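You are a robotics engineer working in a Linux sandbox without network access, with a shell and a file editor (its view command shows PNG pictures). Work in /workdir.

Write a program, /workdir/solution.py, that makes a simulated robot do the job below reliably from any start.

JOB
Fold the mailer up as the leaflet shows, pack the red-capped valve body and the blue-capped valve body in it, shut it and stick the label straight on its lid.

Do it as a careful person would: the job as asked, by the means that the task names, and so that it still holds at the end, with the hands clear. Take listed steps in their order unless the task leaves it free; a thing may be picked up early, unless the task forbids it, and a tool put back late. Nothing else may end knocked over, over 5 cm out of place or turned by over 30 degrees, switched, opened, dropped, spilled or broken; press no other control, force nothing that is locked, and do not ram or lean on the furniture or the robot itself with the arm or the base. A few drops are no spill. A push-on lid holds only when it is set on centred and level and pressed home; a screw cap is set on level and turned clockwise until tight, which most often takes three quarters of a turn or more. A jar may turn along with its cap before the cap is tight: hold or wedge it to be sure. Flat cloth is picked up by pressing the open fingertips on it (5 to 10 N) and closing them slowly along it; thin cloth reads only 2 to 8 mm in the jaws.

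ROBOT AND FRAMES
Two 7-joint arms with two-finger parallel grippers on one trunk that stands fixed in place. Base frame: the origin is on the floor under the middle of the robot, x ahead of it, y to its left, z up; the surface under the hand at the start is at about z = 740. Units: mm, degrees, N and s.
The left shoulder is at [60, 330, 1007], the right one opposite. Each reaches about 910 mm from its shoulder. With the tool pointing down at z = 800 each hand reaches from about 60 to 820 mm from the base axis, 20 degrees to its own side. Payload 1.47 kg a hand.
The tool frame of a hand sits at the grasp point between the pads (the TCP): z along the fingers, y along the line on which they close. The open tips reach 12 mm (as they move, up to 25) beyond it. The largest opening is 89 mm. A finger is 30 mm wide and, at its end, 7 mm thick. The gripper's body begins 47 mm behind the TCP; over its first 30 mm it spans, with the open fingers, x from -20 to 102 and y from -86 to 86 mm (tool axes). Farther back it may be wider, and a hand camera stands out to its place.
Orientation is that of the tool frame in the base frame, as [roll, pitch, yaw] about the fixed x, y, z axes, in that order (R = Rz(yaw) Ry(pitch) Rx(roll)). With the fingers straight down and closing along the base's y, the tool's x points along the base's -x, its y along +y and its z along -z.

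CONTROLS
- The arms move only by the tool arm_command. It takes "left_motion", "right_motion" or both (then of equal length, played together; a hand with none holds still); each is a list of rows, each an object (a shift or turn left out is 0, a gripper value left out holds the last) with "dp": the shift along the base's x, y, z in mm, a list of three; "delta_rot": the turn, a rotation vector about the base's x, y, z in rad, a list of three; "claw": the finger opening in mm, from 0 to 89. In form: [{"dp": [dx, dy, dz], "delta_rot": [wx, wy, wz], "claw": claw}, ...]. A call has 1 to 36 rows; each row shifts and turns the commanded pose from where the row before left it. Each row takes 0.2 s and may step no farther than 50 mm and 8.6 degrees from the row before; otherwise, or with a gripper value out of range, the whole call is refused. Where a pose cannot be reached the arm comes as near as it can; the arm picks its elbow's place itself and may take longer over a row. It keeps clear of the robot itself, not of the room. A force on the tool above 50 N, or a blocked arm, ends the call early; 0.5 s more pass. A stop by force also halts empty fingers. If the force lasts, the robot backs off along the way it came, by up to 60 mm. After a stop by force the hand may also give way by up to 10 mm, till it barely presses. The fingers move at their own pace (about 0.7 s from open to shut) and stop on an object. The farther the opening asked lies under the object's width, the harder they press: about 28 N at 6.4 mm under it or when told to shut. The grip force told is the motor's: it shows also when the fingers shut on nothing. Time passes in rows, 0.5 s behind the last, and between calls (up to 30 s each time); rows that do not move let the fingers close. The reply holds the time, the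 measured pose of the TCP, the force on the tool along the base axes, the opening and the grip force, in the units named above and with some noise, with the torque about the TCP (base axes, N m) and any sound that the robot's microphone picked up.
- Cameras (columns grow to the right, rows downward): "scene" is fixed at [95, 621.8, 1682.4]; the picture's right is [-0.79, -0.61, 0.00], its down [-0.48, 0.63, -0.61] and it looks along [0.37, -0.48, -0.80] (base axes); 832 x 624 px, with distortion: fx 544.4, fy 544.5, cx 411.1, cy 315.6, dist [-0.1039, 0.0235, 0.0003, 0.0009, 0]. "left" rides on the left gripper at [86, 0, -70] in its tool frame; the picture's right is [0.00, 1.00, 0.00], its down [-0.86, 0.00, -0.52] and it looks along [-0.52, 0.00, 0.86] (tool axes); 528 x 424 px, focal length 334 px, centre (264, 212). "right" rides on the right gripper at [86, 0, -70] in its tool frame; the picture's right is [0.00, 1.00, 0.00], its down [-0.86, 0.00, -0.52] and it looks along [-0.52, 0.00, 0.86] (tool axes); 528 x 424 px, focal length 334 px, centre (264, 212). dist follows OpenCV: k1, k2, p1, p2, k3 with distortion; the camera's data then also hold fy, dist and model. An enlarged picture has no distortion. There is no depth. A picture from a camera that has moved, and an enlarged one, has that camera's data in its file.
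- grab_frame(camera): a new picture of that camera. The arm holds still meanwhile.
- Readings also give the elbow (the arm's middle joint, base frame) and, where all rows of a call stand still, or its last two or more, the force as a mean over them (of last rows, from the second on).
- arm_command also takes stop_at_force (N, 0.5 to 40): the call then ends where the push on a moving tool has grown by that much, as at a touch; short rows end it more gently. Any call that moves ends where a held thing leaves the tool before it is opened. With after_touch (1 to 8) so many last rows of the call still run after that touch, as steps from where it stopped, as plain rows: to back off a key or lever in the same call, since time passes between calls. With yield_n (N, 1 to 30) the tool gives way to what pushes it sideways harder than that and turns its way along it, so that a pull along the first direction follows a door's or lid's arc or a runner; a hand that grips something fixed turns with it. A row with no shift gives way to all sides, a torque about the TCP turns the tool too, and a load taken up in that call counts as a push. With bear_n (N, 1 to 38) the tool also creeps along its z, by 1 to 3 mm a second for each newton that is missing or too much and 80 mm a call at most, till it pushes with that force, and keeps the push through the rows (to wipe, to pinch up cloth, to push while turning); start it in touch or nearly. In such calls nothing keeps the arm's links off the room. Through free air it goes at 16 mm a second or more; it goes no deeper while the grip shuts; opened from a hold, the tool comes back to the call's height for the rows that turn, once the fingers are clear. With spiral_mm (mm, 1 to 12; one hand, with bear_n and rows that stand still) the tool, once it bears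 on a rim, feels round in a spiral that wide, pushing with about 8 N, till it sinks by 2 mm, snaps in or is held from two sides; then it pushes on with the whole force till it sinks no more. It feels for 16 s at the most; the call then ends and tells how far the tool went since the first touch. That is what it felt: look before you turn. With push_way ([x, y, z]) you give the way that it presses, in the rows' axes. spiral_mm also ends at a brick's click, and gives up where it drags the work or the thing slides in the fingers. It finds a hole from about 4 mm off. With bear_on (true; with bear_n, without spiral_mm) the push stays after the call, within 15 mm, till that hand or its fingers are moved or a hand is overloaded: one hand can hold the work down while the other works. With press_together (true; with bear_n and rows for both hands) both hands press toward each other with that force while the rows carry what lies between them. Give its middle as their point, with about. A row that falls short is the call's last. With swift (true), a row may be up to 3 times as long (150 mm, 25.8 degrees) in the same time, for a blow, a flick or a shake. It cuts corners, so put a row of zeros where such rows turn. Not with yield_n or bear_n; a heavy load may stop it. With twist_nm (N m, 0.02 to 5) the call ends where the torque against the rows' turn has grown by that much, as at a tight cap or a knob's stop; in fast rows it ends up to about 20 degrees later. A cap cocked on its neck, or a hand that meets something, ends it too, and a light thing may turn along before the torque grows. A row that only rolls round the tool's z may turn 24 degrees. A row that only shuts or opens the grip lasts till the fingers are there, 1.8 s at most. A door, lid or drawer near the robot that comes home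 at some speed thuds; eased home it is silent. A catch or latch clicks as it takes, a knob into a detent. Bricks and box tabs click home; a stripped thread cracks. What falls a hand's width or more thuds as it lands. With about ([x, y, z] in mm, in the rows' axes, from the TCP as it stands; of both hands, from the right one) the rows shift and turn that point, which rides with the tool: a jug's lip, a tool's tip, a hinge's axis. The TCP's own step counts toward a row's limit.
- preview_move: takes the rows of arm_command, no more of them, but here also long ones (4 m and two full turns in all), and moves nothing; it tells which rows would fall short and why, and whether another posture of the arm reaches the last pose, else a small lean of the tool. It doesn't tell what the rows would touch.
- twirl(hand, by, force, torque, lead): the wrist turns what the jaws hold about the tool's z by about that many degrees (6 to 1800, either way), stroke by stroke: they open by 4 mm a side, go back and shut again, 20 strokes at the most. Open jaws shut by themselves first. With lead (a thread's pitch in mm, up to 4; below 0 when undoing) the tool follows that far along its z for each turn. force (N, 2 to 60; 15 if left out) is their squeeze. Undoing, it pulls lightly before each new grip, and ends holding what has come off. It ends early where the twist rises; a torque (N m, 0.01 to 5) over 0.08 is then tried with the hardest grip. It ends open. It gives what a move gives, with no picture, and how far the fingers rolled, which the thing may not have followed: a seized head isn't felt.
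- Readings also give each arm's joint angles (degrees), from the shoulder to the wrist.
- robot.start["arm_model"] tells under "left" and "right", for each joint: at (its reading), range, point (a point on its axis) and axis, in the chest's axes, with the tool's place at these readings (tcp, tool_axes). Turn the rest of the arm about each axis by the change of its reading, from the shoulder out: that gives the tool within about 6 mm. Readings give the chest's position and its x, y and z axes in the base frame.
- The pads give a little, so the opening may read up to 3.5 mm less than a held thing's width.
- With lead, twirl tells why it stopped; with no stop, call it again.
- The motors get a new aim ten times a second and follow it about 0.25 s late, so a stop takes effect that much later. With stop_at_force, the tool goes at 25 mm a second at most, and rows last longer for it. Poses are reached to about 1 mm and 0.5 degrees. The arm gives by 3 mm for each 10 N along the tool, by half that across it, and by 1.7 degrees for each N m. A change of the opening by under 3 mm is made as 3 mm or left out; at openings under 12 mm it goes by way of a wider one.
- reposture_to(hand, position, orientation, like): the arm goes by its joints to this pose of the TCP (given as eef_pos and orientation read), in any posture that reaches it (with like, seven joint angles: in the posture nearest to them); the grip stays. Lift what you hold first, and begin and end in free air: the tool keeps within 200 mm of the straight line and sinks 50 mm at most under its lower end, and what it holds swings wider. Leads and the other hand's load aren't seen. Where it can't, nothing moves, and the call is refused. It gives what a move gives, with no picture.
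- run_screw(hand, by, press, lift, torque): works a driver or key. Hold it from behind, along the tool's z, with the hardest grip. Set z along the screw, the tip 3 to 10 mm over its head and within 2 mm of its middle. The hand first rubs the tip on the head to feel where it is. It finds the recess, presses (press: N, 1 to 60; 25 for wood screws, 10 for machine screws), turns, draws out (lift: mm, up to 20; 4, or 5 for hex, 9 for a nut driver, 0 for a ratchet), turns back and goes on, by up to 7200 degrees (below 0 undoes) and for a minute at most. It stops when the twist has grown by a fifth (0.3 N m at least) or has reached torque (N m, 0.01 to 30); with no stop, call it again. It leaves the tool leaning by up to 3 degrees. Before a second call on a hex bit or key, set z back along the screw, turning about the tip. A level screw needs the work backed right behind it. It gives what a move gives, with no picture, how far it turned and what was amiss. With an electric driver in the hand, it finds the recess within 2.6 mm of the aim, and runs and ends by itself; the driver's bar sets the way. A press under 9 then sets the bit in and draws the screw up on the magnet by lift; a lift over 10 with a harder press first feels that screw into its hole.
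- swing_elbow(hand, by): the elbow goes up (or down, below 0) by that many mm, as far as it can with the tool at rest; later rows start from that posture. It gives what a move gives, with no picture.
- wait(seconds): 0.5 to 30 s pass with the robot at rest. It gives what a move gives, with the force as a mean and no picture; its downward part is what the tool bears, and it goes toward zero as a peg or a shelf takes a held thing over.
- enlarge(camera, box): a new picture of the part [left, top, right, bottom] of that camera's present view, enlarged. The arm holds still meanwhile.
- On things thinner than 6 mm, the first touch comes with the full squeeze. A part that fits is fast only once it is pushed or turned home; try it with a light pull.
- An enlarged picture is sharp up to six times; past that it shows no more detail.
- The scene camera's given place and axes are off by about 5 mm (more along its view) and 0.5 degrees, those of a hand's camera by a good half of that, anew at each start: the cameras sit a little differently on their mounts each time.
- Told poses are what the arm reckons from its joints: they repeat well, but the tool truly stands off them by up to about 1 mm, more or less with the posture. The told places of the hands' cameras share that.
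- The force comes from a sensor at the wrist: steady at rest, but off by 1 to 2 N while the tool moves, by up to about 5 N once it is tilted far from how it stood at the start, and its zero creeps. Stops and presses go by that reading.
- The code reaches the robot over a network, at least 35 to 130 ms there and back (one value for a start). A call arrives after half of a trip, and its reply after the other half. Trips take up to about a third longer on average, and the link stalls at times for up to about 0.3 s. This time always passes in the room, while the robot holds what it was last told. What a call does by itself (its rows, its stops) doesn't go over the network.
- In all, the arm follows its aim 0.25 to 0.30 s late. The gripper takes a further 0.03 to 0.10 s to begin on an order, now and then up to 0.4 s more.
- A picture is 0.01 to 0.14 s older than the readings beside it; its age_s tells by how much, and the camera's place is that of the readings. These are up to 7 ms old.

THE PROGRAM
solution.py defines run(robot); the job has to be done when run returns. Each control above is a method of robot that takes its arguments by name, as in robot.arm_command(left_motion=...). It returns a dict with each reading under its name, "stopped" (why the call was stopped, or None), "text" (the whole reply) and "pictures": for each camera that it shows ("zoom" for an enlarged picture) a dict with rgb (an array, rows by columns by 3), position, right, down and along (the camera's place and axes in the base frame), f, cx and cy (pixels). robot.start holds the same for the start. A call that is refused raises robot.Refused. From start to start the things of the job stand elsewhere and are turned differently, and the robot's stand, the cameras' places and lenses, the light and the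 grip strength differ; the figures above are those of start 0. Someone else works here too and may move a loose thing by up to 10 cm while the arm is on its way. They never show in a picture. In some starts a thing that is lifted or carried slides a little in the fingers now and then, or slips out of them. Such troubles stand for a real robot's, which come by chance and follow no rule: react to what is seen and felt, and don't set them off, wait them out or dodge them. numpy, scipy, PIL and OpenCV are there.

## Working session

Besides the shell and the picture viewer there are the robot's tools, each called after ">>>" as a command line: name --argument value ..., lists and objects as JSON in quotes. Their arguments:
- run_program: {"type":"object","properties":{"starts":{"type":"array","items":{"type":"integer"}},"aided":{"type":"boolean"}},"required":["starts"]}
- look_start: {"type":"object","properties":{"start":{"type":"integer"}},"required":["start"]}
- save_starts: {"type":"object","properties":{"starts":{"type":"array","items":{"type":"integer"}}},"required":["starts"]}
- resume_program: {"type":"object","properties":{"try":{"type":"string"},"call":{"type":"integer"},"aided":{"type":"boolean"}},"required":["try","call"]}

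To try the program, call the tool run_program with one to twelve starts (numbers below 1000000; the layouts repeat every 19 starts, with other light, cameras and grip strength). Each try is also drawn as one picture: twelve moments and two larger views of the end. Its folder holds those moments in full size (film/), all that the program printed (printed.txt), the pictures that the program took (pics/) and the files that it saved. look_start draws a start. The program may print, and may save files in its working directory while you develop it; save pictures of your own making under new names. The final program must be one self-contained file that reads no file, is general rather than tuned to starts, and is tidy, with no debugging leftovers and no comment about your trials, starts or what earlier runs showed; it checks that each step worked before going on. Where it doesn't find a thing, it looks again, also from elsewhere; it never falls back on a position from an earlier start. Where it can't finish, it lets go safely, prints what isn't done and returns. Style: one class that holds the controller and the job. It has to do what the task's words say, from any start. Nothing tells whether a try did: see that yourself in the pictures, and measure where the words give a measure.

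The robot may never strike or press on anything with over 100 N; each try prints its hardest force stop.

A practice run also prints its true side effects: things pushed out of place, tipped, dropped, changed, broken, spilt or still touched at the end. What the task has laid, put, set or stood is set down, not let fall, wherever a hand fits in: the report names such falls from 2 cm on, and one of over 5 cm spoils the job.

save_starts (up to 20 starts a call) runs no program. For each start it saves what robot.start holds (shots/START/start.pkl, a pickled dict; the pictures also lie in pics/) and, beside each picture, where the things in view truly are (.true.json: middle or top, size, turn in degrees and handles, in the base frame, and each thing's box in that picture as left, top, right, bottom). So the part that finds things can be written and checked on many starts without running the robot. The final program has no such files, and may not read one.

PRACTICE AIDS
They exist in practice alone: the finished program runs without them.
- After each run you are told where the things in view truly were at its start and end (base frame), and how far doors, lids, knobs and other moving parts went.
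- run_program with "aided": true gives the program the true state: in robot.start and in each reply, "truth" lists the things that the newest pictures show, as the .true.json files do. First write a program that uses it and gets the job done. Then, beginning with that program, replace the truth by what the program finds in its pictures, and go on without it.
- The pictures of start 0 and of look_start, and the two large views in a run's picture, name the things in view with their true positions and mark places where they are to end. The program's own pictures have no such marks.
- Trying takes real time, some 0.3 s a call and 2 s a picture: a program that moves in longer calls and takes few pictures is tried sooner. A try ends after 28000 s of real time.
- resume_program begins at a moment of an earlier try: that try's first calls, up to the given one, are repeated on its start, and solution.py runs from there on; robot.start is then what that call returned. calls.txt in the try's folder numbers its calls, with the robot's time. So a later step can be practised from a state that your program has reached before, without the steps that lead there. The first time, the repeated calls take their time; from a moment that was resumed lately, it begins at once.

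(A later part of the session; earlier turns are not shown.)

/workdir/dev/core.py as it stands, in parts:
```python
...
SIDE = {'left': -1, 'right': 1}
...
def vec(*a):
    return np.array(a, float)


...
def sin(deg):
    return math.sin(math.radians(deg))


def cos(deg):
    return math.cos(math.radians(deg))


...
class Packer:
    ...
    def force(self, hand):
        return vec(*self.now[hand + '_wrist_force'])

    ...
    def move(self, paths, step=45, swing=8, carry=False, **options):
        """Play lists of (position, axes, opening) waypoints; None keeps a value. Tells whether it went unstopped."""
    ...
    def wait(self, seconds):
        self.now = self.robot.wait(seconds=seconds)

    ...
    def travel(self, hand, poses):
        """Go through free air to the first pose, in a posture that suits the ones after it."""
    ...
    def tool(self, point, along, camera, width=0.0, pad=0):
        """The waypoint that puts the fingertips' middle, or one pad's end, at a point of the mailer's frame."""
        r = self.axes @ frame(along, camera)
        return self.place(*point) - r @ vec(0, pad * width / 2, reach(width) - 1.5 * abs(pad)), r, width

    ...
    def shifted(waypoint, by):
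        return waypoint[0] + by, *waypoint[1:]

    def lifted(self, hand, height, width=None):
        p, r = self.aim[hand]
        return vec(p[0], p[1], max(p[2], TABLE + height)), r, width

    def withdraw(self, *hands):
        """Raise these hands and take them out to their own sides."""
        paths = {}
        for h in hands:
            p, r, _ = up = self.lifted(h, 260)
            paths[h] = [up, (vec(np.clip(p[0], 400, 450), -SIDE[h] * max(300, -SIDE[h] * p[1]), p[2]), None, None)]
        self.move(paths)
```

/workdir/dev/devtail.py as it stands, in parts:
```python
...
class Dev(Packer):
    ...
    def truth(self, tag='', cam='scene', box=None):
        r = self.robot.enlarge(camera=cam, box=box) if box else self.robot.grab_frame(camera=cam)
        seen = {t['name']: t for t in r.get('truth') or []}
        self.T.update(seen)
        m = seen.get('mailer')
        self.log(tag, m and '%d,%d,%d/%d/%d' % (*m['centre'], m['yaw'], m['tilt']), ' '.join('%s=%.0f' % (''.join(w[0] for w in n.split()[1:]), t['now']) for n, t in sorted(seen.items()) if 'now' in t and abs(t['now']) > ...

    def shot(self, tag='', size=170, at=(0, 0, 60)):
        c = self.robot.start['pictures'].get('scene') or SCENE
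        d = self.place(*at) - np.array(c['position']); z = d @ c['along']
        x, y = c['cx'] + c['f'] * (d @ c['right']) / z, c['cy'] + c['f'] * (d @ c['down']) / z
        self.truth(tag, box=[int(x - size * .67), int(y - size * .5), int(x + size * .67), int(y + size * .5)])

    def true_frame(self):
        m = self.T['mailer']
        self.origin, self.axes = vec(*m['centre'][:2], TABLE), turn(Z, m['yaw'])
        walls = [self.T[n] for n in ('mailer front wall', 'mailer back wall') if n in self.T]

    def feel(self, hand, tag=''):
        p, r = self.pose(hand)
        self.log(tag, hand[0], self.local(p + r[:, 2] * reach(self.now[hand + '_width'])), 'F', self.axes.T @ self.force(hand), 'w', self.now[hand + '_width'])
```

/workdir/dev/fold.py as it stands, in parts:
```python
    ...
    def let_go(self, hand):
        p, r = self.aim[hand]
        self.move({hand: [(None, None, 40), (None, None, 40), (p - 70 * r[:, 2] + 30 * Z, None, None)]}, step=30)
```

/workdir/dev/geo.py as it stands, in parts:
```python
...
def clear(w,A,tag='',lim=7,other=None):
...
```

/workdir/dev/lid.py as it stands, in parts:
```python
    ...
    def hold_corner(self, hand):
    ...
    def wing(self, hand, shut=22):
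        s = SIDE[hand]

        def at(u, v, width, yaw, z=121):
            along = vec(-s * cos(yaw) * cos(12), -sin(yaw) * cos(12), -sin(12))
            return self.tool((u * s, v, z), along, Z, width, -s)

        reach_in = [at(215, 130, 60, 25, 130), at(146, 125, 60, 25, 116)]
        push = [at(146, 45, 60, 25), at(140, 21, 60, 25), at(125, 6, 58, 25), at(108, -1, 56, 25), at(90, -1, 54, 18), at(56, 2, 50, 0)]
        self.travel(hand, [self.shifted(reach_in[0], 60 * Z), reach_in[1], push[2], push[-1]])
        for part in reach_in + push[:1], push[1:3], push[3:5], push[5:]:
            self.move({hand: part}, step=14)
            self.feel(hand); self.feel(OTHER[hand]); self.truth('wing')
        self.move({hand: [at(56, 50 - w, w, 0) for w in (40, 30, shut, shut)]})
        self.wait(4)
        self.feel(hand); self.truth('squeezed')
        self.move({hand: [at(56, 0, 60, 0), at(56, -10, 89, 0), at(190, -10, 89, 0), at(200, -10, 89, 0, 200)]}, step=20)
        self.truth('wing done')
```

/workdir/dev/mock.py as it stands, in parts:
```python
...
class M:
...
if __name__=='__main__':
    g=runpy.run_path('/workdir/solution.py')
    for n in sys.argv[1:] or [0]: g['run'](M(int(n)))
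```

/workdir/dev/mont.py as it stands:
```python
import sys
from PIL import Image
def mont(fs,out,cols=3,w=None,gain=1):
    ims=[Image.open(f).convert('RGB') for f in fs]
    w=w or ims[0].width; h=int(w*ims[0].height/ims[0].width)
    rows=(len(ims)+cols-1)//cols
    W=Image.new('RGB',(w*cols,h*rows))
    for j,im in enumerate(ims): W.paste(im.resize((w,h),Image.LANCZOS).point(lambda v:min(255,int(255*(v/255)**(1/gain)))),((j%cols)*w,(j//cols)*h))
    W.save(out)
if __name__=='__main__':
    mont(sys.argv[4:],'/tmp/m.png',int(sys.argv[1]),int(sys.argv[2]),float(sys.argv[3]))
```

View /tmp/m.png

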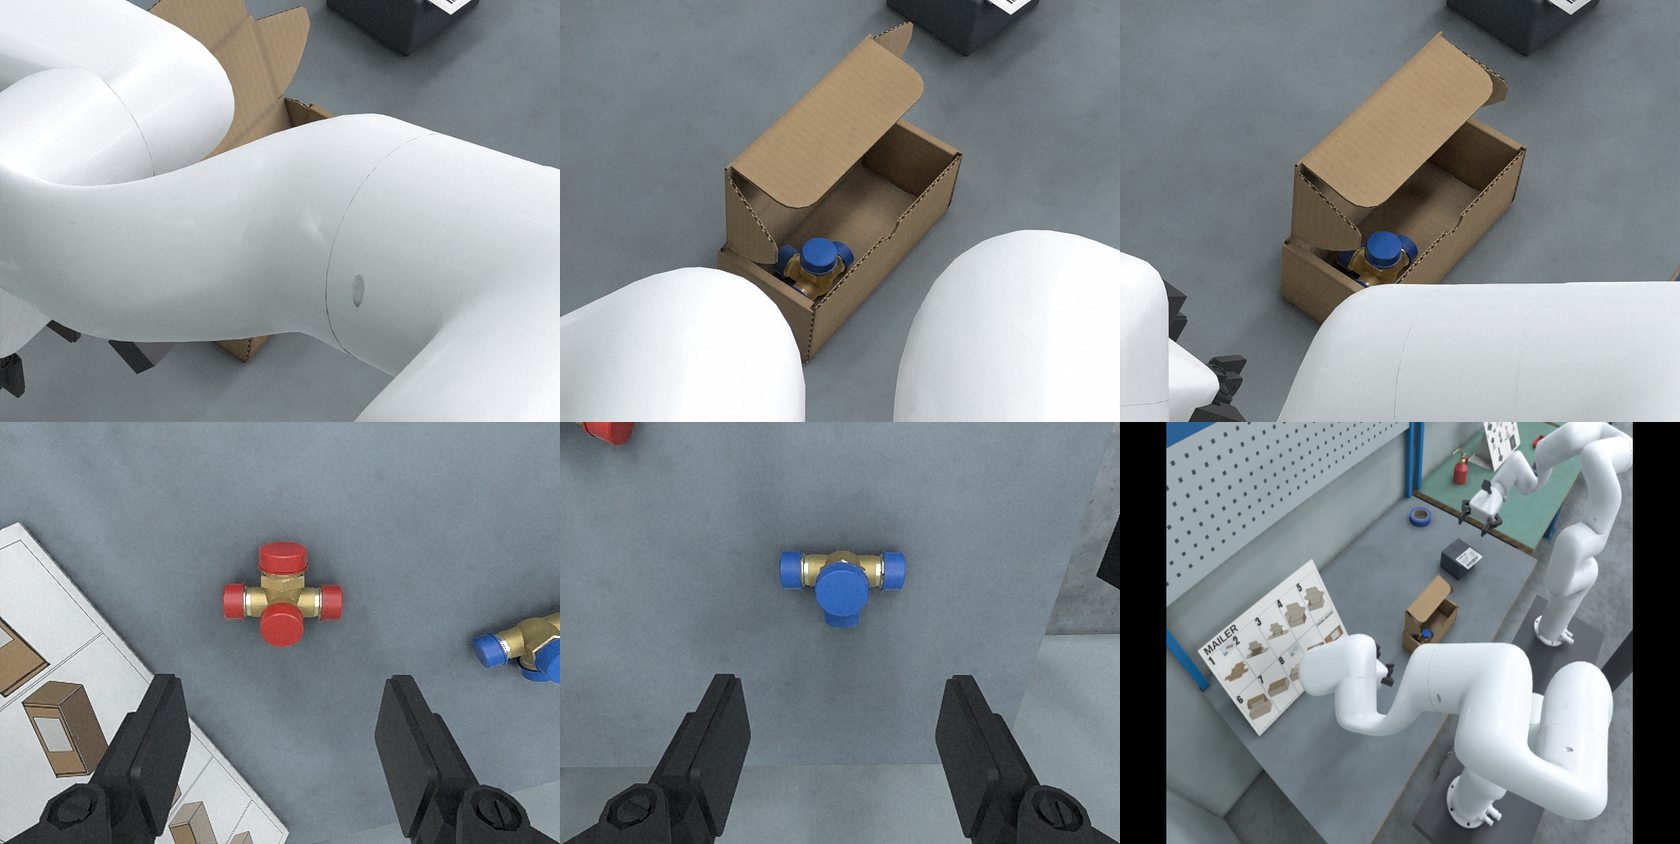

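```bash
cd /workdir && grep -n " 43[3-9]\.[0-9] s" runs/043_start0/calls.txt; python3 - <<'E'
s=open('dev/lid.py').read()
a=s.index("        self.move({hand: [at(56, 0, 60, 0)")
s=s[:a]+'''        self.leave_wing(hand)

    def leave_wing(self, hand):
        s = SIDE[hand]

        def at(u, v, width, yaw, z=121):
            along = vec(-s * cos(yaw) * cos(12), -sin(yaw) * cos(12), -sin(12))
            return self.tool((u * s, v, z), along, Z, width, -s)
        self.move({hand: [at(56, -5, 60, 0), at(56, -27, 89, 0), at(56, -27, 89, 0), at(190, -27, 89, 0), at(200, -27, 89, 0, 200)]}, step=20)
        self.truth('wing done')

    def press_top(self, hand, s):
        top = self.tool((101 * s, -8, 84), -Z, -Y)
        self.travel(hand, [self.shifted(top, 60 * Z), top])
        self.move({hand: top})
        self.move({hand: [(None, None, None)] * 8}, bear_n=15)
        self.feel(hand, 'top')
        self.move({hand: self.shifted(top, 70 * Z)})
        self.truth('seated', hand)

    def shut(self, hand):
        s = SIDE[hand]

        def notch(angle, width=12):
            back, front = math.tan(math.radians(min(angle, 89))), max(0, 1 / math.tan(math.radians(angle + 16)))
            depth = width / (back + front)
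            point = 0, 48 - 88.1 * sin(angle) + depth * back - 2.8 * sin(angle) ** 2, 77.6 + 88.1 * cos(angle) - depth
            return self.tool(point, -Z, -s * X, width, -s)

        start = self.tool((0, 66, 161), -Z, -s * X, 60, -s)
        self.travel(hand, [self.shifted(start, 60 * Z), start, notch(90)])
        self.move({hand: [start, notch(0), notch(0)]}, step=12)
        self.feel(hand, 'corner'); self.truth('', hand)
        self.move({hand: [(None, None, None)] * 5}, bear_n=9)
        self.feel(hand, 'borne'); self.truth()
        off = self.aim[hand][0] - notch(0)[0]
        self.move({hand: [self.shifted(notch(a), off) for a in range(2, 29, 2)]}, bear_n=9)
        for part in range(28, 41, 3), range(42, 50, 2), range(50, 61, 2), range(63, 76, 3), range(78, 91, 3):
            self.feel(hand, 'lid'); self.truth()
            self.move({hand: [notch(a) for a in part]})
        self.move({hand: [(None, None, None)] * 8}, bear_n=12)
        self.feel(hand, 'home'); self.truth()
        self.wait(4)
        self.move({hand: self.lifted(hand, 150)}, step=10)
        self.shot('shut')
'''
open('dev/lid.py','w').write(s)
s=open('dev/devtail.py').read()
s=s.replace("and abs(t['now']) > .6))","and abs(t['now']) > .6 and not (abs(t['now'] - 89.5) < 1 and ('ear' in n or 'outer' in n))))")
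open('dev/devtail.py','w').write(s)
E
cat > dev/e3.py <<'E'


def run(robot):
  try:
    b = Dev(robot); b.truth(); b.true_frame()
    b.leave_wing('left'); b.withdraw('left'); b.let_go('right'); b.withdraw('right'); b.shot(); b.true_frame()
    b.hold_corner('left'); b.wing('right'); b.withdraw('right'); b.let_go('left'); b.withdraw('left'); b.shot(); b.true_frame()
    b.shut('right'); b.withdraw('right'); b.wait(20); b.shot()
  except (Trouble, robot.Refused) as e: print('TROUBLE', e)
E
dev/mk core.py fold.py lid.py devtail.py const.py e3.py; python3 dev/mock.py 0 | grep -E "travel|TROU|Err"
```

```text
301:301 434.2 s wait
302:302 434.3 s grab_frame
303:303 437.5 s arm_command
304:304 437.6 s grab_frame
305:305 439.1 s arm_command
11 travel left 21 [23.3 -14. -2.9 151.4 62.1 43.9 61.3]
17 travel right 15 [-16.5 51.5 4.2 70.1 55.1 112.3 -131.7]
42 travel right 24 [34.8 17.4 -1.6 92.5 0.5 70.1 -55.8]
```

>>> resume_program --try "043_start0" --call 302 --aided true

```text
start 0: the program ran to its end; ended at 536 s after 55 calls; force stops 0; side effects: none; picture: runs/044_start0/film.png
truly, at the start (base frame, mm): mailer middle [433.0, -18.0, 741.0], turned -91.0 degrees; red-capped valve body middle [501.0, 235.0, 767.0], turned 120.0 degrees; mailer inside top [437.0, -18.0, 743.0], turned -91.0 degrees; blue-capped valve body middle [385.0, 436.0, 767.0], turned 178.0 degrees; label middle [450.0, -371.0, 815.0], turned -93.0 degrees; mailer left inner wall middle [438.0, 209.0, 741.0], turned to -0.0 degrees (shut 90.0, open 0.0); mailer left wall top middle [437.0, 169.0, 741.0], turned to -0.0 degrees (shut 90.0, open 0.0); mailer right outer wall middle [429.0, -164.0, 741.0], turned to -0.0 degrees (shut 90.0, open 0.0); mailer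 left outer wall middle [436.0, 128.0, 741.0], turned to -0.0 degrees (shut 90.0, open 0.0); mailer right back ear middle [512.0, -145.0, 741.0], turned to 0.0 degrees (shut 90.0, open 0.0); mailer right wall top middle [428.0, -204.0, 741.0], turned to 0.0 degrees (shut 90.0, open 0.0); mailer left front ear middle [353.0, 110.0, 741.0], turned to -0.0 degrees (shut 90.0, open 0.0); mailer right front ear middle [347.0, -141.0, 741.0], turned to -0.0 degrees (shut 90.0, open 0.0); mailer right inner wall middle [427.0, -244.0, 741.0], turned to 0.0 degrees (shut 90.0, open 0.0); mailer left back ear middle [518.0, 106.0, 741.0], turned to 0.0 degrees (shut 90.0, open 0.0); mailer back wall middle [517.0, -20.0, 741.0], turned to -0.0 degrees (shut 90.0, open 0.0)
truly, at the end (base frame, mm): red-capped valve body middle [526.0, 304.0, 767.0], turned 151.0 degrees; blue-capped valve body middle [443.0, 20.0, 770.0], turned 87.0 degrees; label middle [463.0, -366.0, 815.0], turned -100.0 degrees; mailer right wall top middle [429.0, -126.0, 817.0], turned to 82.2 degrees (shut 90.0, open 0.0); label feeder middle [510.0, -374.0, 777.0], turned -99.0 degrees; mailer right outer wall middle [429.0, -130.0, 779.0], turned to 89.7 degrees (shut 90.0, open 0.0); mailer left wall top middle [441.0, 84.0, 817.0], turned to 84.2 degrees (shut 90.0, open 0.0); mailer left lid wing middle [435.0, 75.0, 821.0], turned to 92.0 degrees (shut 90.0, open 0.0); mailer left outer wall middle [441.0, 87.0, 779.0], turned to 89.7 degrees (shut 90.0, open 0.0); mailer left inner wall middle [441.0, 80.0, 781.0], turned to 95.2 degrees (shut 90.0, open 0.0); mailer lid middle [444.0, -22.0, 844.0], turned to 51.8 degrees (shut 90.0, open 0.0); mailer tuck flap middle [385.0, -18.0, 847.0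], turned to 82.2 degrees (shut 90.0, open 0.0); mailer back wall middle [481.0, -24.0, 779.0], turned to 91.0 degrees (shut 90.0, open 0.0); leaflet middle [762.0, 386.0, 873.0], turned -94.0 degrees
truly, parts that move: mailer left inner wall turns from 90 (shut) to 0 (open) degrees: -0 at the start, -0 to 96.3 on the way, 95.2 at the end; mailer left wall top turns from 90 (shut) to 0 (open) degrees: -0 at the start, -0 to 84.2 on the way, 84.2 at the end; mailer right outer wall turns from 90 (shut) to 0 (open) degrees: -0 at the start, -0 to 90 on the way, 89.7 at the end; mailer left outer wall turns from 90 (shut) to 0 (open) degrees: -0 at the start, -0 to 89.7 on the way, 89.7 at the end; mailer right back ear turns from 90 (shut) to 0 (open) degrees: 0 at the start, 0 to 89.4 on the way, 89.4 at the end; mailer right wall top turns from 90 (shut) to 0 (open) degrees: 0 at the start, 0 to 82.2 on the way, 82.2 at the end; mailer left front ear turns from 90 (shut) to 0 (open) degrees: -0 at the start, -0 to 89.4 on the way, 89.4 at the end; mailer right front ear turns from 90 (shut) to 0 (open) degrees: -0 at the start, -0 to 89.4 on the way, 89.4 at the end
llw=92 lwt=83 riw=98 rwt=82 tf=102
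444 travel left 22 [13.2 -12.9 6.7 150. 63.4 46.5 59.7]
454 pinch l [-48.1 -48.6 54. ] F [-0.7 -1.4 0.2] w 3.3
454 travel right 15 [-19.2 50.4 7.3 72.4 53.3 110.5 -131.7]
464 r [132.1 72.1 120.2] F [1.6 -0.3 1.4] w 60.1
464 l [-48.3 -48.8 54. ] F [-0.7 -1.2 0. ] w 3.3
464 wing 433,-22,742/-93/0 bw=90 fw=89 liw=96 llw=107 lwt=83 l=1 rlw=9 rwt=82 tf=102
465 r [111.4 31.7 120.4] F [2.3 -0.1 1. ] w 56.8
465 l [-48.5 -48.8 54. ] F [-1.1 -2. -0.7] w 2.9
465 wing 433,-22,743/-93/1 fw=90 liw=96 llw=109 lwt=84 riw=98 rlw=57 rwt=82
467 r [80.5 24.9 120.6] F [2.8 -0.9 0.3] w 53.9
467 l [-48.7 -48.3 54. ] F [-1.7 -1.1 -0.7] w 3.3
467 wing 433,-21,742/-92/1 fw=89 liw=96 llw=108 lwt=84 l=2 riw=98 rlw=107 rwt=82
468 r [53.8 26.9 120.4] F [1.3 -1.2 0.7] w 50.4
468 l [-48.4 -48.3 54. ] F [-1.1 -0.4 -0.5] w 3.3
468 wing 433,-21,741/-92/0 fw=89 liw=96 llw=107 lwt=84 l=1 riw=98 rlw=139 rwt=82 tf=102
474 r [54.4 38.8 120.3] F [1.2 -1.6 0.1] w 22.4
474 squeezed 434,-21,741/-92/0 fw=88 liw=96 llw=106 lwt=84 l=-2 riw=97 rlw=157 rwt=82 tf=102
478 wing done 433,-22,741/-92/0 bw=90 fw=89 liw=96 llw=106 lwt=84 l=-1 rlw=91 rwt=82 tf=102
484 435,-21,741/-93/0 llw=92 lwt=84 l=-1 riw=97 rlw=91 rwt=82 tf=102
484 travel right 24 [34.3 17.1 -1.7 93. 0.5 70. -54.5]
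490 corner r [0.2 53.8 160.3] F [0.6 0.6 -0.5] w 11.7
490 435,-21,742/-93/0 bw=91 fw=89 liw=95 llw=92 lwt=84 l=4 riw=97 rlw=91 rwt=82 tf=102
492 borne r [-0. 55.5 158.6] F [2.5 -1.1 9.9] w 11.7
492 435,-21,741/-93/0 bw=91 fw=89 liw=95 llw=92 lwt=84 l=3 riw=97 rlw=91 rwt=82 tf=102
496 lid r [-0.4 17.5 149.1] F [2.5 -1.3 8.7] w 12.3
496 435,-21,741/-93/0 bw=91 fw=89 liw=95 llw=92 lwt=84 l=24 riw=97 rlw=91 rwt=82 tf=102
497 lid r [-0.6 1.8 137.6] F [1. -1.2 6. ] w 12.3
497 435,-21,741/-93/0 bw=91 fw=89 liw=95 llw=92 lwt=84 l=39 riw=97 rlw=91 rwt=82 tf=102
499 lid r [0.3 -5.1 126.4] F [0.4 0.9 2.6] w 11.7
499 435,-21,741/-93/0 bw=91 fw=89 liw=95 llw=92 lwt=84 l=50 riw=97 rlw=91 rwt=82 tf=102
500 lid r [0.8 -15.2 111.9] F [0.6 0.9 2.4] w 11.7
500 435,-21,741/-93/0 bw=91 fw=90 liw=95 llw=92 lwt=84 l=62 riw=97 rlw=91 rwt=82 tf=96
502 lid r [0.8 -23.2 94.2] F [1.5 0.8 3.2] w 12.1
502 435,-21,741/-93/0 bw=91 fw=90 liw=95 llw=92 lwt=84 l=76 riw=97 rlw=91 rwt=82 tf=84
506 home r [1. -25. 81.2] F [4. -0.7 12.2] w 12.1
506 435,-21,741/-93/0 bw=91 fw=91 liw=95 llw=92 lwt=84 l=85 riw=97 rlw=91 rwt=82 tf=57
512 shut None bw=91 liw=95 llw=92 lwt=84 l=54 tf=82
536 None bw=91 liw=95 llw=92 lwt=84 l=52 rwt=82 tf=82
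```

```bash
cd /workdir/runs/044_start0; python3 ../../dev/mont.py 3 560 1.2 $(ls pics/*zoom.png | tail -3) $(ls pics/*right.png | tail -1); grep -n " 48[3-9]\.[0-9] s" calls.txt
```

```text
331:331 484.0 s arm_command
332:332 484.1 s enlarge
333:333 485.4 s arm_command
334:334 487.8 s reposture_to
```

View /tmp/m.png

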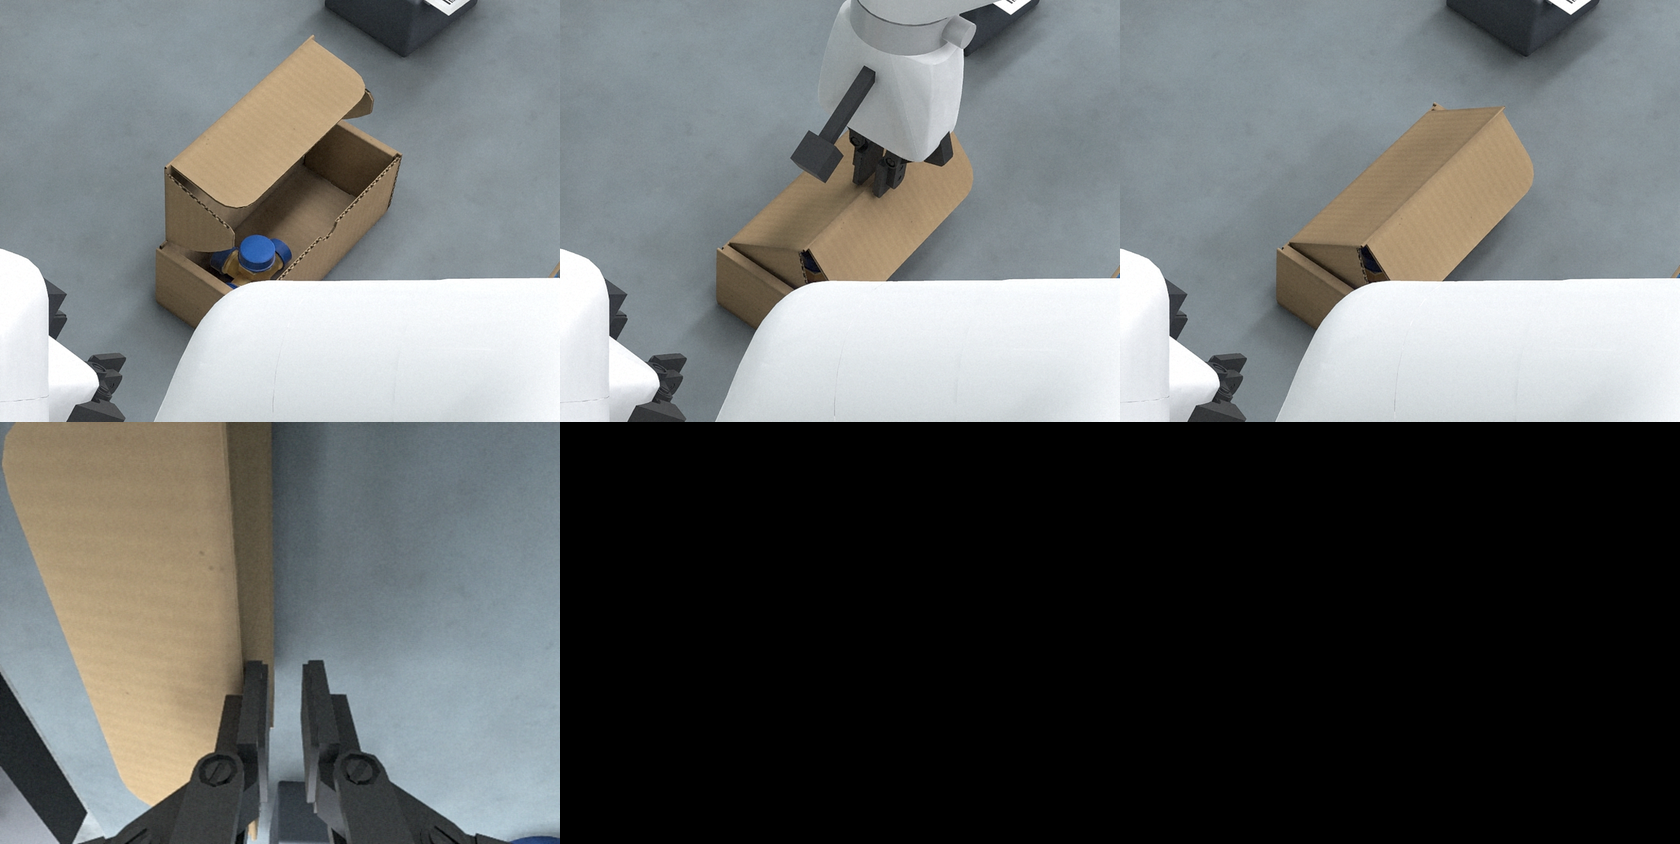

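```bash
cd /workdir && python3 - <<'E'
s=open('dev/lid.py').read()
a=s.index("    def shut(")
s=s[:a]+'''    def shut(self, hand):
        s = SIDE[hand]

        def spans(angle, fold, back=30, front=42):
            lid, tuck = (vec(0, -sin(a), cos(a)) for a in (angle, angle + fold))
            corner = vec(0, 46.6, 76.2) + 88.1 * lid
            a, b = corner - back * lid - 1.4 * np.cross(X, lid), corner + front * tuck - 1.4 * np.cross(X, tuck)
            return self.tool((a + b) / 2, np.cross(X, b - a), -s * X, np.linalg.norm(b - a))

        start = self.tool((0, 34, 205), -Z, -s * X, 80)
        last = self.tool((0, -32, 80), -Z, -s * X, 0)
        self.travel(hand, [self.shifted(start, 40 * Z), start, spans(0, 100), spans(50, 117), last])
        self.move({hand: [start, self.tool((0, 34, 165), -Z, -s * X, 70), spans(3, 100)]}, step=12, swing=4)
        for part in (((8, 100), (14, 100), (20, 100)), ((26, 104), (32, 110), (37, 115)), ((41, 117), (45, 117)), ((49, 117), (53, 117), (57, 116))):
            self.feel(hand, 'lid'); self.truth()
            self.move({hand: [spans(*p) for p in part]}, step=6, swing=3)
        self.feel(hand, 'in'); self.truth()
        self.move({hand: [spans(58, 108, 30, 28), spans(60, 102, 24, 14)]}, step=6, swing=4)
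        self.feel(hand, 'in'); self.truth()
        def top(a): 
            lid = vec(0, -sin(a), cos(a))
            return self.tool(vec(0, 46.6, 76.2) + 68 * lid - 1.4 * np.cross(X, lid), -Z, -s * X, 30, -s * -1)
        for part in (64, 70, 76), (82, 88):
            self.move({hand: [top(a) for a in part]}, step=6, swing=4)
            self.feel(hand, 'lid'); self.truth()
        self.move({hand: [(None, None, None)] * 8}, bear_n=12)
        self.feel(hand, 'home'); self.truth()
        self.wait(4)
        self.move({hand: self.lifted(hand, 150)}, step=10)
        self.shot('shut')
'''
open('dev/lid.py','w').write(s)
E
cat > dev/e3.py <<'E'


def run(robot):
  try:
    b = Dev(robot); b.truth(); b.true_frame()
    g = b.hold_corner('right')
    for a in 84, 80, 76, 72:
        b.move({'right': [g(a)] * 3}); b.feel('right', a); b.truth()
    b.move({'right': [(None, None, 40)] * 6}); b.truth('open')
    b.move({'right': [(None, None, 0)] * 4 + [g(80), g(89), g(89)]}); b.feel('right'); b.truth('back')
    b.let_go('right'); b.truth(); b.withdraw('right'); b.truth(); b.true_frame()
    b.shut('right'); b.withdraw('right'); b.wait(20); b.shot()
  except (Trouble, robot.Refused) as e: print('TROUBLE', e)
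E
dev/mk core.py fold.py lid.py devtail.py const.py e3.py; python3 dev/mock.py 0 | grep -E "travel|TROU|Err"
cat > /tmp/t.py <<'E'
import runpy,numpy as np,mock,geo
from geo import clear
G=runpy.run_path('/workdir/solution.py'); globals().update({k:v for k,v in G.items() if k[0]!='_'})
self=b=Dev(mock.M(0)); b.origin,b.axes=vec(0,0,0),np.eye(3)
T=dict(fw=89,bw=90,fe=90,be=90,ow=90,top=85,iw=95,wing=91)
s=1
def spans(angle, fold, back=30, front=42):
    lid, tuck = (vec(0, -sin(a), cos(a)) for a in (angle, angle + fold))
    corner = vec(0, 46.6, 76.2) + 88.1 * lid
    a, b = corner - back * lid - 1.4 * np.cross(X, lid), corner + front * tuck - 1.4 * np.cross(X, tuck)
    return self.tool((a + b) / 2, np.cross(X, b - a), -s * X, np.linalg.norm(b - a))
for p in (3,100),(45,117),(57,116),(58,108,30,28),(60,102,24,14):
    w=spans(*p); clear(w,{**T,'lid':p[0],'tuck':p[1]},f'{p} {w[0]} {w[1][:,2]*100} {w[2]:.0f}',6)
def top(a): 
    lid = vec(0, -sin(a), cos(a))
    return self.tool(vec(0, 46.6, 76.2) + 68 * lid - 1.4 * np.cross(X, lid), -Z, -s * X, 30, -s * -1)
for a in 64,76,88: w=top(a); clear(w,{**T,'lid':a,'tuck':97},f'{a} {w[0]}',6)
E
dev/g /tmp/t.py
```

```text
0 travel right 22 [18.6 -17.6 -4.1 154.5 59.5 46.1 60.4]
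18 travel right 23 [35.7 7. 1.8 102.9 -0.2 70. -51.4]
(3, 100) [  0.   33.  165.7] [  0.  -44.2 -89.7] 49 lid(pad+:0) tuck(pad-:0)
(45, 117) [  0.  -22.9 129.7] [  0.   46.7 -88.4] 41 lid(pad+:0) tuck(pad-:0)
(57, 116) [  0.  -32.6 114.3] [  0.   63.1 -77.6] 42 lid(pad+:0) tuck(pad-:0)
(58, 108, 30, 28) [  0.  -27.2 125.1] [  0.   33.3 -94.3] 36 lid(pad+:0) tuck(pad-:0)
(60, 102, 24, 14) [  0.  -23.7 133.2] [  0.    7.7 -99.7] 27 lid(pad+:0 pad-:6) tuck(pad-:0)
64 [  0.  -28.9 130.5] lid(pad+:0)
76 [  0.  -34.  117.3] lid(pad+:0)
88 [  0.  -36.3 103.2] fw(pad-:4) lid(pad+:0)
```

>>> resume_program --try "044_start0" --call 332 --aided true

```text
start 0: the program ran to its end; ended at 566 s after 49 calls; force stops 0; side effects: none; picture: runs/045_start0/film.png
truly, at the start (base frame, mm): mailer middle [433.0, -18.0, 741.0], turned -91.0 degrees; red-capped valve body middle [501.0, 235.0, 767.0], turned 120.0 degrees; mailer inside top [437.0, -18.0, 743.0], turned -91.0 degrees; blue-capped valve body middle [385.0, 436.0, 767.0], turned 178.0 degrees; label middle [450.0, -371.0, 815.0], turned -93.0 degrees; mailer left inner wall middle [438.0, 209.0, 741.0], turned to -0.0 degrees (shut 90.0, open 0.0); mailer left wall top middle [437.0, 169.0, 741.0], turned to -0.0 degrees (shut 90.0, open 0.0); mailer right outer wall middle [429.0, -164.0, 741.0], turned to -0.0 degrees (shut 90.0, open 0.0); mailer left outer wall middle [436.0, 128.0, 741.0], turned to -0.0 degrees (shut 90.0, open 0.0); mailer right back ear middle [512.0, -145.0, 741.0], turned to 0.0 degrees (shut 90.0, open 0.0); mailer right wall top middle [428.0, -204.0, 741.0], turned to 0.0 degrees (shut 90.0, open 0.0); mailer left front ear middle [353.0, 110.0, 741.0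], turned to -0.0 degrees (shut 90.0, open 0.0); mailer right front ear middle [347.0, -141.0, 741.0], turned to -0.0 degrees (shut 90.0, open 0.0); mailer right inner wall middle [427.0, -244.0, 741.0], turned to 0.0 degrees (shut 90.0, open 0.0); mailer left back ear middle [518.0, 106.0, 741.0], turned to 0.0 degrees (shut 90.0, open 0.0); mailer back wall middle [517.0, -20.0, 741.0], turned to -0.0 degrees (shut 90.0, open 0.0)
truly, at the end (base frame, mm): mailer middle [389.0, -21.0, 741.0], turned -91.0 degrees; blue-capped valve body middle [387.0, 29.0, 770.0], turned 100.0 degrees; label middle [463.0, -366.0, 815.0], turned -100.0 degrees; mailer right wall top middle [387.0, -126.0, 817.0], turned to 82.5 degrees (shut 90.0, open 0.0); label feeder middle [510.0, -374.0, 777.0], turned -99.0 degrees; mailer left lid wing middle [396.0, 75.0, 848.0], turned to 91.7 degrees (shut 90.0, open 0.0); mailer right outer wall middle [387.0, -130.0, 779.0], turned to 89.7 degrees (shut 90.0, open 0.0); mailer right inner wall middle [387.0, -123.0, 781.0], turned to 96.9 degrees (shut 90.0, open 0.0); mailer left wall top middle [391.0, 84.0, 817.0], turned to 85.2 degrees (shut 90.0, open 0.0); mailer right front ear middle [360.0, -126.0, 778.0], turned to 89.4 degrees (shut 90.0, open 0.0); mailer tuck flap middle [375.0, -21.0, 883.0], turned to 102.1 degrees (shut 90.0, open 0.0); mailer left outer wall middle [391.0, 87.0, 779.0], turned to 89.6 degrees (shut 90.0, open 0.0); mailer lid middle [420.0, -22.0, 859.0], turned to 19.6 degrees (shut 90.0, open 0.0); mailer back wall middle [435.0, -22.0, 779.0], turned to 90.3 degrees (shut 90.0, open 0.0); mailer front wall middle [342.0, -20.0, 779.0], turned to 89.5 degrees (shut 90.0, open 0.0); leaflet middle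 [762.0, 386.0, 873.0], turned -94.0 degrees
truly, parts that move: mailer left inner wall turns from 90 (shut) to 0 (open) degrees: -0 at the start, -0 to 95.5 on the way, 94.3 at the end; mailer left wall top turns from 90 (shut) to 0 (open) degrees: -0 at the start, -0 to 85.2 on the way, 85.2 at the end; mailer right outer wall turns from 90 (shut) to 0 (open) degrees: -0 at the start, -0 to 89.7 on the way, 89.7 at the end; mailer left outer wall turns from 90 (shut) to 0 (open) degrees: -0 at the start, -0 to 89.7 on the way, 89.6 at the end; mailer right back ear turns from 90 (shut) to 0 (open) degrees: 0 at the start, 0 to 89.4 on the way, 89.4 at the end; mailer right wall top turns from 90 (shut) to 0 (open) degrees: 0 at the start, 0 to 82.5 on the way, 82.5 at the end; mailer left front ear turns from 90 (shut) to 0 (open) degrees: -0 at the start, -0 to -0 on the way, -0 at the end; mailer right front ear turns from 90 (shut) to 0 (open) degrees: -0 at the start, -0 to 89.4 on the way, 89.4 at the end
08 rwt=82 tf=102
496 80 r [47.6 -55.1 53.6] F [-0.7 -0.1 1. ] w 3.3
496 434,-21,748/-93/8 bw=90 fw=89 liw=95 llw=92 lwt=84 l=1 riw=97 rlw=108 rwt=82 tf=102
498 76 r [47.6 -59.4 52.9] F [0.2 -0.3 0. ] w 3.3
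498 433,-21,751/-93/12 bw=90 fw=89 liw=95 lwt=84 l=1 riw=97 rlw=108 rwt=82 tf=102
499 72 r [47.5 -62.6 51.9] F [1.2 -0.3 0.9] w 3.3
499 433,-21,754/-93/16 bw=90 fw=89 liw=95 lwt=84 l=1 riw=97 rlw=108 rwt=82 tf=102
501 open 425,-24,741/-98/0 bw=89 fw=89 liw=95 lwt=84 l=-1 riw=97 rlw=107 rwt=82 tf=102
504 r [47.4 -47.7 53.6] F [0.7 -0.6 -0.8] w 2.9
504 back 435,-20,742/-93/0 bw=90 fw=89 liw=95 llw=92 lwt=84 riw=97 rlw=107 rwt=82 tf=101
506 438,-20,741/-91/0 bw=90 fw=89 liw=95 llw=92 lwt=84 l=-1 riw=97 rlw=91 rwt=82 tf=101
509 438,-20,741/-91/0 liw=95 llw=92 lwt=84 l=-1 riw=97 rlw=91 rwt=82 tf=101
509 travel right 23 [35.2 7.6 1.8 102.2 -0.2 70.2 -51.9]
517 lid r [-0.4 23.3 145.4] F [1.4 -0.8 0.5] w 48.8
517 438,-20,741/-91/0 bw=90 fw=89 liw=95 llw=92 lwt=84 l=2 riw=97 rlw=91 rwt=82 tf=102
519 lid r [0.3 4.3 136.3] F [1.4 1.2 2. ] w 49.3
519 431,-20,742/-92/1 bw=91 fw=89 liw=95 llw=92 lwt=85 l=9 riw=97 rlw=91 rwt=82 tf=112
522 lid r [-0.1 -6.7 117.2] F [1.5 1.5 2.4] w 42.5
522 417,-20,742/-91/0 bw=91 fw=89 liw=95 llw=92 lwt=85 l=15 riw=97 rlw=91 rwt=82 tf=137
523 lid r [-0.6 -12.4 109.6] F [0.7 1.6 2.4] w 42.5
523 417,-20,742/-91/0 bw=91 fw=89 liw=95 llw=92 lwt=85 l=24 riw=97 rlw=91 rwt=82 tf=139
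525 in r [-0.2 -17.6 97.4] F [-0.1 1.9 2.4] w 42.5
525 417,-20,741/-91/0 bw=91 fw=89 liw=95 llw=92 lwt=85 l=37 riw=97 rlw=91 rwt=82 tf=140
528 stopped in row 9 (right hand): the held thing left the tool; the commanded pose is now the measured one
529 in r [-0.3 -20.1 110.4] F [1.3 1.8 3.8] w 27.5
529 410,-20,741/-91/0 bw=91 fw=89 liw=95 llw=92 lwt=85 l=34 riw=97 rlw=91 rwt=82 tf=147
531 lid r [-1.3 -27.7 103.3] F [3.1 5.1 14.3] w 36.7
531 408,-20,741/-91/0 bw=91 fw=89 liw=95 llw=92 lwt=85 l=42 riw=97 rlw=91 rwt=82 tf=149
533 lid r [-1.5 -30.6 100.1] F [12.3 -4. 43.3] w 37.6
533 408,-20,742/-91/0 bw=91 fw=90 liw=95 llw=92 lwt=85 l=48 riw=97 rlw=91 rwt=82 tf=137
535 home r [-1.7 -34.4 103.8] F [-0.9 4.7 13.1] w 35.2
535 402,-19,741/-91/0 bw=91 fw=90 liw=94 llw=92 lwt=85 l=42 riw=97 rlw=91 rwt=82 tf=140
541 stopped in row 3 (right hand): the held thing left the tool; the commanded pose is now the measured one
542 shut 389,-21,741/-91/0 bw=90 fw=90 llw=92 lwt=85 l=21 riw=97 rlw=91 rwt=82 tf=136
566 389,-21,741/-91/0 bw=90 llw=92 lwt=85 l=20 riw=97 rlw=91 rwt=82 tf=102
```

```bash
cd /workdir && tail -1 runs/045_start0/calls.txt; python3 - <<'E'
s=open('dev/lid.py').read()
s=s.replace("start = self.tool((0, 34, 205), -Z, -s * X, 80)","start = self.tool((0, 5, 200), -Z, -s * X, 80)")
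s=s.replace("self.tool((0, 34, 165), -Z, -s * X, 70), spans(3, 100)]","self.tool((0, 5, 160), -Z, -s * X, 70), spans(20, 110)]")
s=s.replace("(((8, 100), (14, 100), (20, 100)), ((26, 104), (32, 110), (37, 115)),","(((26, 113), (32, 115), (37, 117)),")
open('dev/lid.py','w').write(s)
E
cat > dev/e3.py <<'E'


def run(robot):
  try:
    b = Dev(robot); b.truth(); b.true_frame()
    b.shut('right'); b.withdraw('right'); b.wait(20); b.shot()
  except (Trouble, robot.Refused) as e: print('TROUBLE', e)
E
dev/mk core.py fold.py lid.py devtail.py const.py e3.py
```

```text
381 565.8 s enlarge
```

>>> resume_program --try "045_start0" --call 381 --aided true

```text
start 0: the program ran to its end; ended at 617 s after 26 calls; force stops 0; side effects: none; picture: runs/046_start0/film.png
truly, at the start (base frame, mm): mailer middle [433.0, -18.0, 741.0], turned -91.0 degrees; red-capped valve body middle [501.0, 235.0, 767.0], turned 120.0 degrees; mailer inside top [437.0, -18.0, 743.0], turned -91.0 degrees; blue-capped valve body middle [385.0, 436.0, 767.0], turned 178.0 degrees; label middle [450.0, -371.0, 815.0], turned -93.0 degrees; mailer left inner wall middle [438.0, 209.0, 741.0], turned to -0.0 degrees (shut 90.0, open 0.0); mailer left wall top middle [437.0, 169.0, 741.0], turned to -0.0 degrees (shut 90.0, open 0.0); mailer right outer wall middle [429.0, -164.0, 741.0], turned to -0.0 degrees (shut 90.0, open 0.0); mailer left outer wall middle [436.0, 128.0, 741.0], turned to -0.0 degrees (shut 90.0, open 0.0); mailer right back ear middle [512.0, -145.0, 741.0], turned to 0.0 degrees (shut 90.0, open 0.0); mailer right wall top middle [428.0, -204.0, 741.0], turned to 0.0 degrees (shut 90.0, open 0.0); mailer left front ear middle [353.0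, 110.0, 741.0], turned to -0.0 degrees (shut 90.0, open 0.0); mailer right front ear middle [347.0, -141.0, 741.0], turned to -0.0 degrees (shut 90.0, open 0.0); mailer right inner wall middle [427.0, -244.0, 741.0], turned to 0.0 degrees (shut 90.0, open 0.0); mailer left back ear middle [518.0, 106.0, 741.0], turned to 0.0 degrees (shut 90.0, open 0.0); mailer back wall middle [517.0, -20.0, 741.0], turned to -0.0 degrees (shut 90.0, open 0.0)
truly, at the end (base frame, mm): mailer middle [379.0, -21.0, 741.0], turned -91.0 degrees; mailer inside top [383.0, -21.0, 743.0], turned -91.0 degrees; blue-capped valve body middle [380.0, 31.0, 770.0], turned 101.0 degrees; label middle [463.0, -366.0, 815.0], turned -100.0 degrees; mailer right wall top middle [377.0, -126.0, 817.0], turned to 82.6 degrees (shut 90.0, open 0.0); mailer right lid wing middle [372.0, -118.0, 817.0], turned to 90.7 degrees (shut 90.0, open 0.0); label feeder middle [510.0, -374.0, 777.0], turned -99.0 degrees; mailer right outer wall middle [377.0, -130.0, 779.0], turned to 89.7 degrees (shut 90.0, open 0.0); mailer right inner wall middle [377.0, -123.0, 781.0], turned to 96.8 degrees (shut 90.0, open 0.0); mailer left wall top middle [381.0, 84.0, 817.0], turned to 85.7 degrees (shut 90.0, open 0.0); mailer right front ear middle [351.0, -126.0, 778.0], turned to 89.4 degrees (shut 90.0, open 0.0); mailer left lid wing middle [376.0, 75.0, 817.0], turned to 91.6 degrees (shut 90.0, open 0.0); mailer left outer wall middle [381.0, 87.0, 779.0], turned to 89.6 degrees (shut 90.0, open 0.0); mailer lid middle [387.0, -21.0, 840.0], turned to 57.3 degrees (shut 90.0, open 0.0); mailer tuck flap middle [342.0, -20.0, 831.0], turned to 110.6 degrees (shut 90.0, open 0.0); mailer back wall middle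 [425.0, -22.0, 779.0], turned to 90.6 degrees (shut 90.0, open 0.0)
truly, parts that move: mailer left inner wall turns from 90 (shut) to 0 (open) degrees: -0 at the start, -0 to 95.5 on the way, 93.7 at the end; mailer left wall top turns from 90 (shut) to 0 (open) degrees: -0 at the start, -0 to 85.7 on the way, 85.7 at the end; mailer right outer wall turns from 90 (shut) to 0 (open) degrees: -0 at the start, -0 to 89.7 on the way, 89.7 at the end; mailer left outer wall turns from 90 (shut) to 0 (open) degrees: -0 at the start, -0 to 89.7 on the way, 89.6 at the end; mailer right back ear turns from 90 (shut) to 0 (open) degrees: 0 at the start, 0 to 0 on the way, 0 at the end; mailer right wall top turns from 90 (shut) to 0 (open) degrees: 0 at the start, 0 to 82.6 on the way, 82.6 at the end; mailer left front ear turns from 90 (shut) to 0 (open) degrees: -0 at the start, -0 to 89.4 on the way, 89.4 at the end; mailer right front ear turns from 90 (shut) to 0 (open) degrees: -0 at the start, -0 to 89.4 on the way, 89.4 at the end
566 389,-21,741/-91/0 liw=94 llw=92 lwt=85 riw=97 rlw=91 rwt=82 tf=102
566 travel right 24 [40.8 -3.8 1.9 116.5 0.1 67.3 -46.3]
572 lid r [0.4 5.8 132.3] F [0.6 -1.1 0.8] w 44.4
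572 389,-21,741/-91/0 bw=90 fw=90 liw=94 llw=92 lwt=85 l=22 riw=97 rlw=91 rwt=82 tf=111
575 lid r [0.2 -6.2 116.8] F [-0.7 0.6 0.6] w 41.6
575 389,-21,741/-91/0 bw=91 fw=90 liw=94 llw=92 lwt=85 l=34 riw=97 rlw=91 rwt=82 tf=120
576 lid r [0.6 -11.3 109.8] F [0.8 1.5 1.6] w 42.0
576 388,-22,741/-91/0 bw=91 fw=90 liw=94 llw=92 lwt=85 l=41 riw=97 rlw=91 rwt=82 tf=120
578 in r [0.4 -17.4 97.1] F [0.7 0.9 2.7] w 42.5
578 388,-22,741/-91/0 bw=91 fw=90 liw=94 llw=92 lwt=85 l=53 riw=97 rlw=91 rwt=82 tf=120
580 in r [0.3 -21.2 109.4] F [1.7 0.2 3.2] w 27.5
580 381,-22,741/-91/0 bw=91 fw=90 liw=94 llw=92 lwt=85 l=52 riw=97 rlw=91 rwt=82 tf=128
583 lid r [0.1 -33.7 95.1] F [3.7 -2.6 7.6] w 32.8
583 378,-21,741/-91/0 bw=91 fw=90 liw=94 llw=92 lwt=85 l=69 riw=97 rlw=91 rwt=82 tf=113
584 lid r [-0.2 -35.5 84.8] F [4.8 -3.8 13. ] w 34.1
584 378,-21,741/-91/0 bw=90 fw=90 liw=94 llw=92 lwt=85 l=82 riw=97 rlw=91 rwt=83 tf=108
587 home r [-0.3 -35.5 84.8] F [3.8 -2.2 10.9] w 34.1
587 378,-21,741/-91/0 bw=90 fw=90 liw=94 llw=92 lwt=85 l=82 riw=97 rlw=91 rwt=83 tf=108
592 stopped in row 3 (right hand): the held thing left the tool; the commanded pose is now the measured one
593 shut 379,-21,741/-91/0 bw=91 fw=90 liw=94 llw=92 lwt=86 l=57 riw=97 rlw=91 rwt=83 tf=111
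617 379,-21,741/-91/0 liw=94 llw=92 lwt=86 l=57 riw=97 rlw=91 rwt=83
```

```bash
cd /workdir && tail -1 runs/046_start0/calls.txt; cat > dev/e3.py <<'E'


def run(robot):
  try:
    b = Dev(robot); b.truth(); b.true_frame()
    top = b.tool((0, -14, 135), -Z, -X)
    b.travel('right', [top])
    b.move({'right': [b.tool((0, v, z), -Z, -X) for v, z in ((-14, 118), (-22, 100), (-26, 88))]}, step=8)
    for z in 84, 81, 79, 77, 75:
        b.move({'right': [b.tool((0, -26, z), -Z, -X)] * 2}, step=2); b.feel('right', z); b.truth()
        if b.force('right')[2] > 15: break
    b.move({'right': [(None, None, None)] * 8}, bear_n=20); b.feel('right', 'bear'); b.truth()
    b.move({'right': b.lifted('right', 150)}, step=10); b.shot('free')
    b.withdraw('right'); b.wait(20); b.shot()
  except (Trouble, robot.Refused) as e: print('TROUBLE', e)
E
dev/mk core.py fold.py lid.py devtail.py const.py e3.py
```

```text
407 617.4 s enlarge
```

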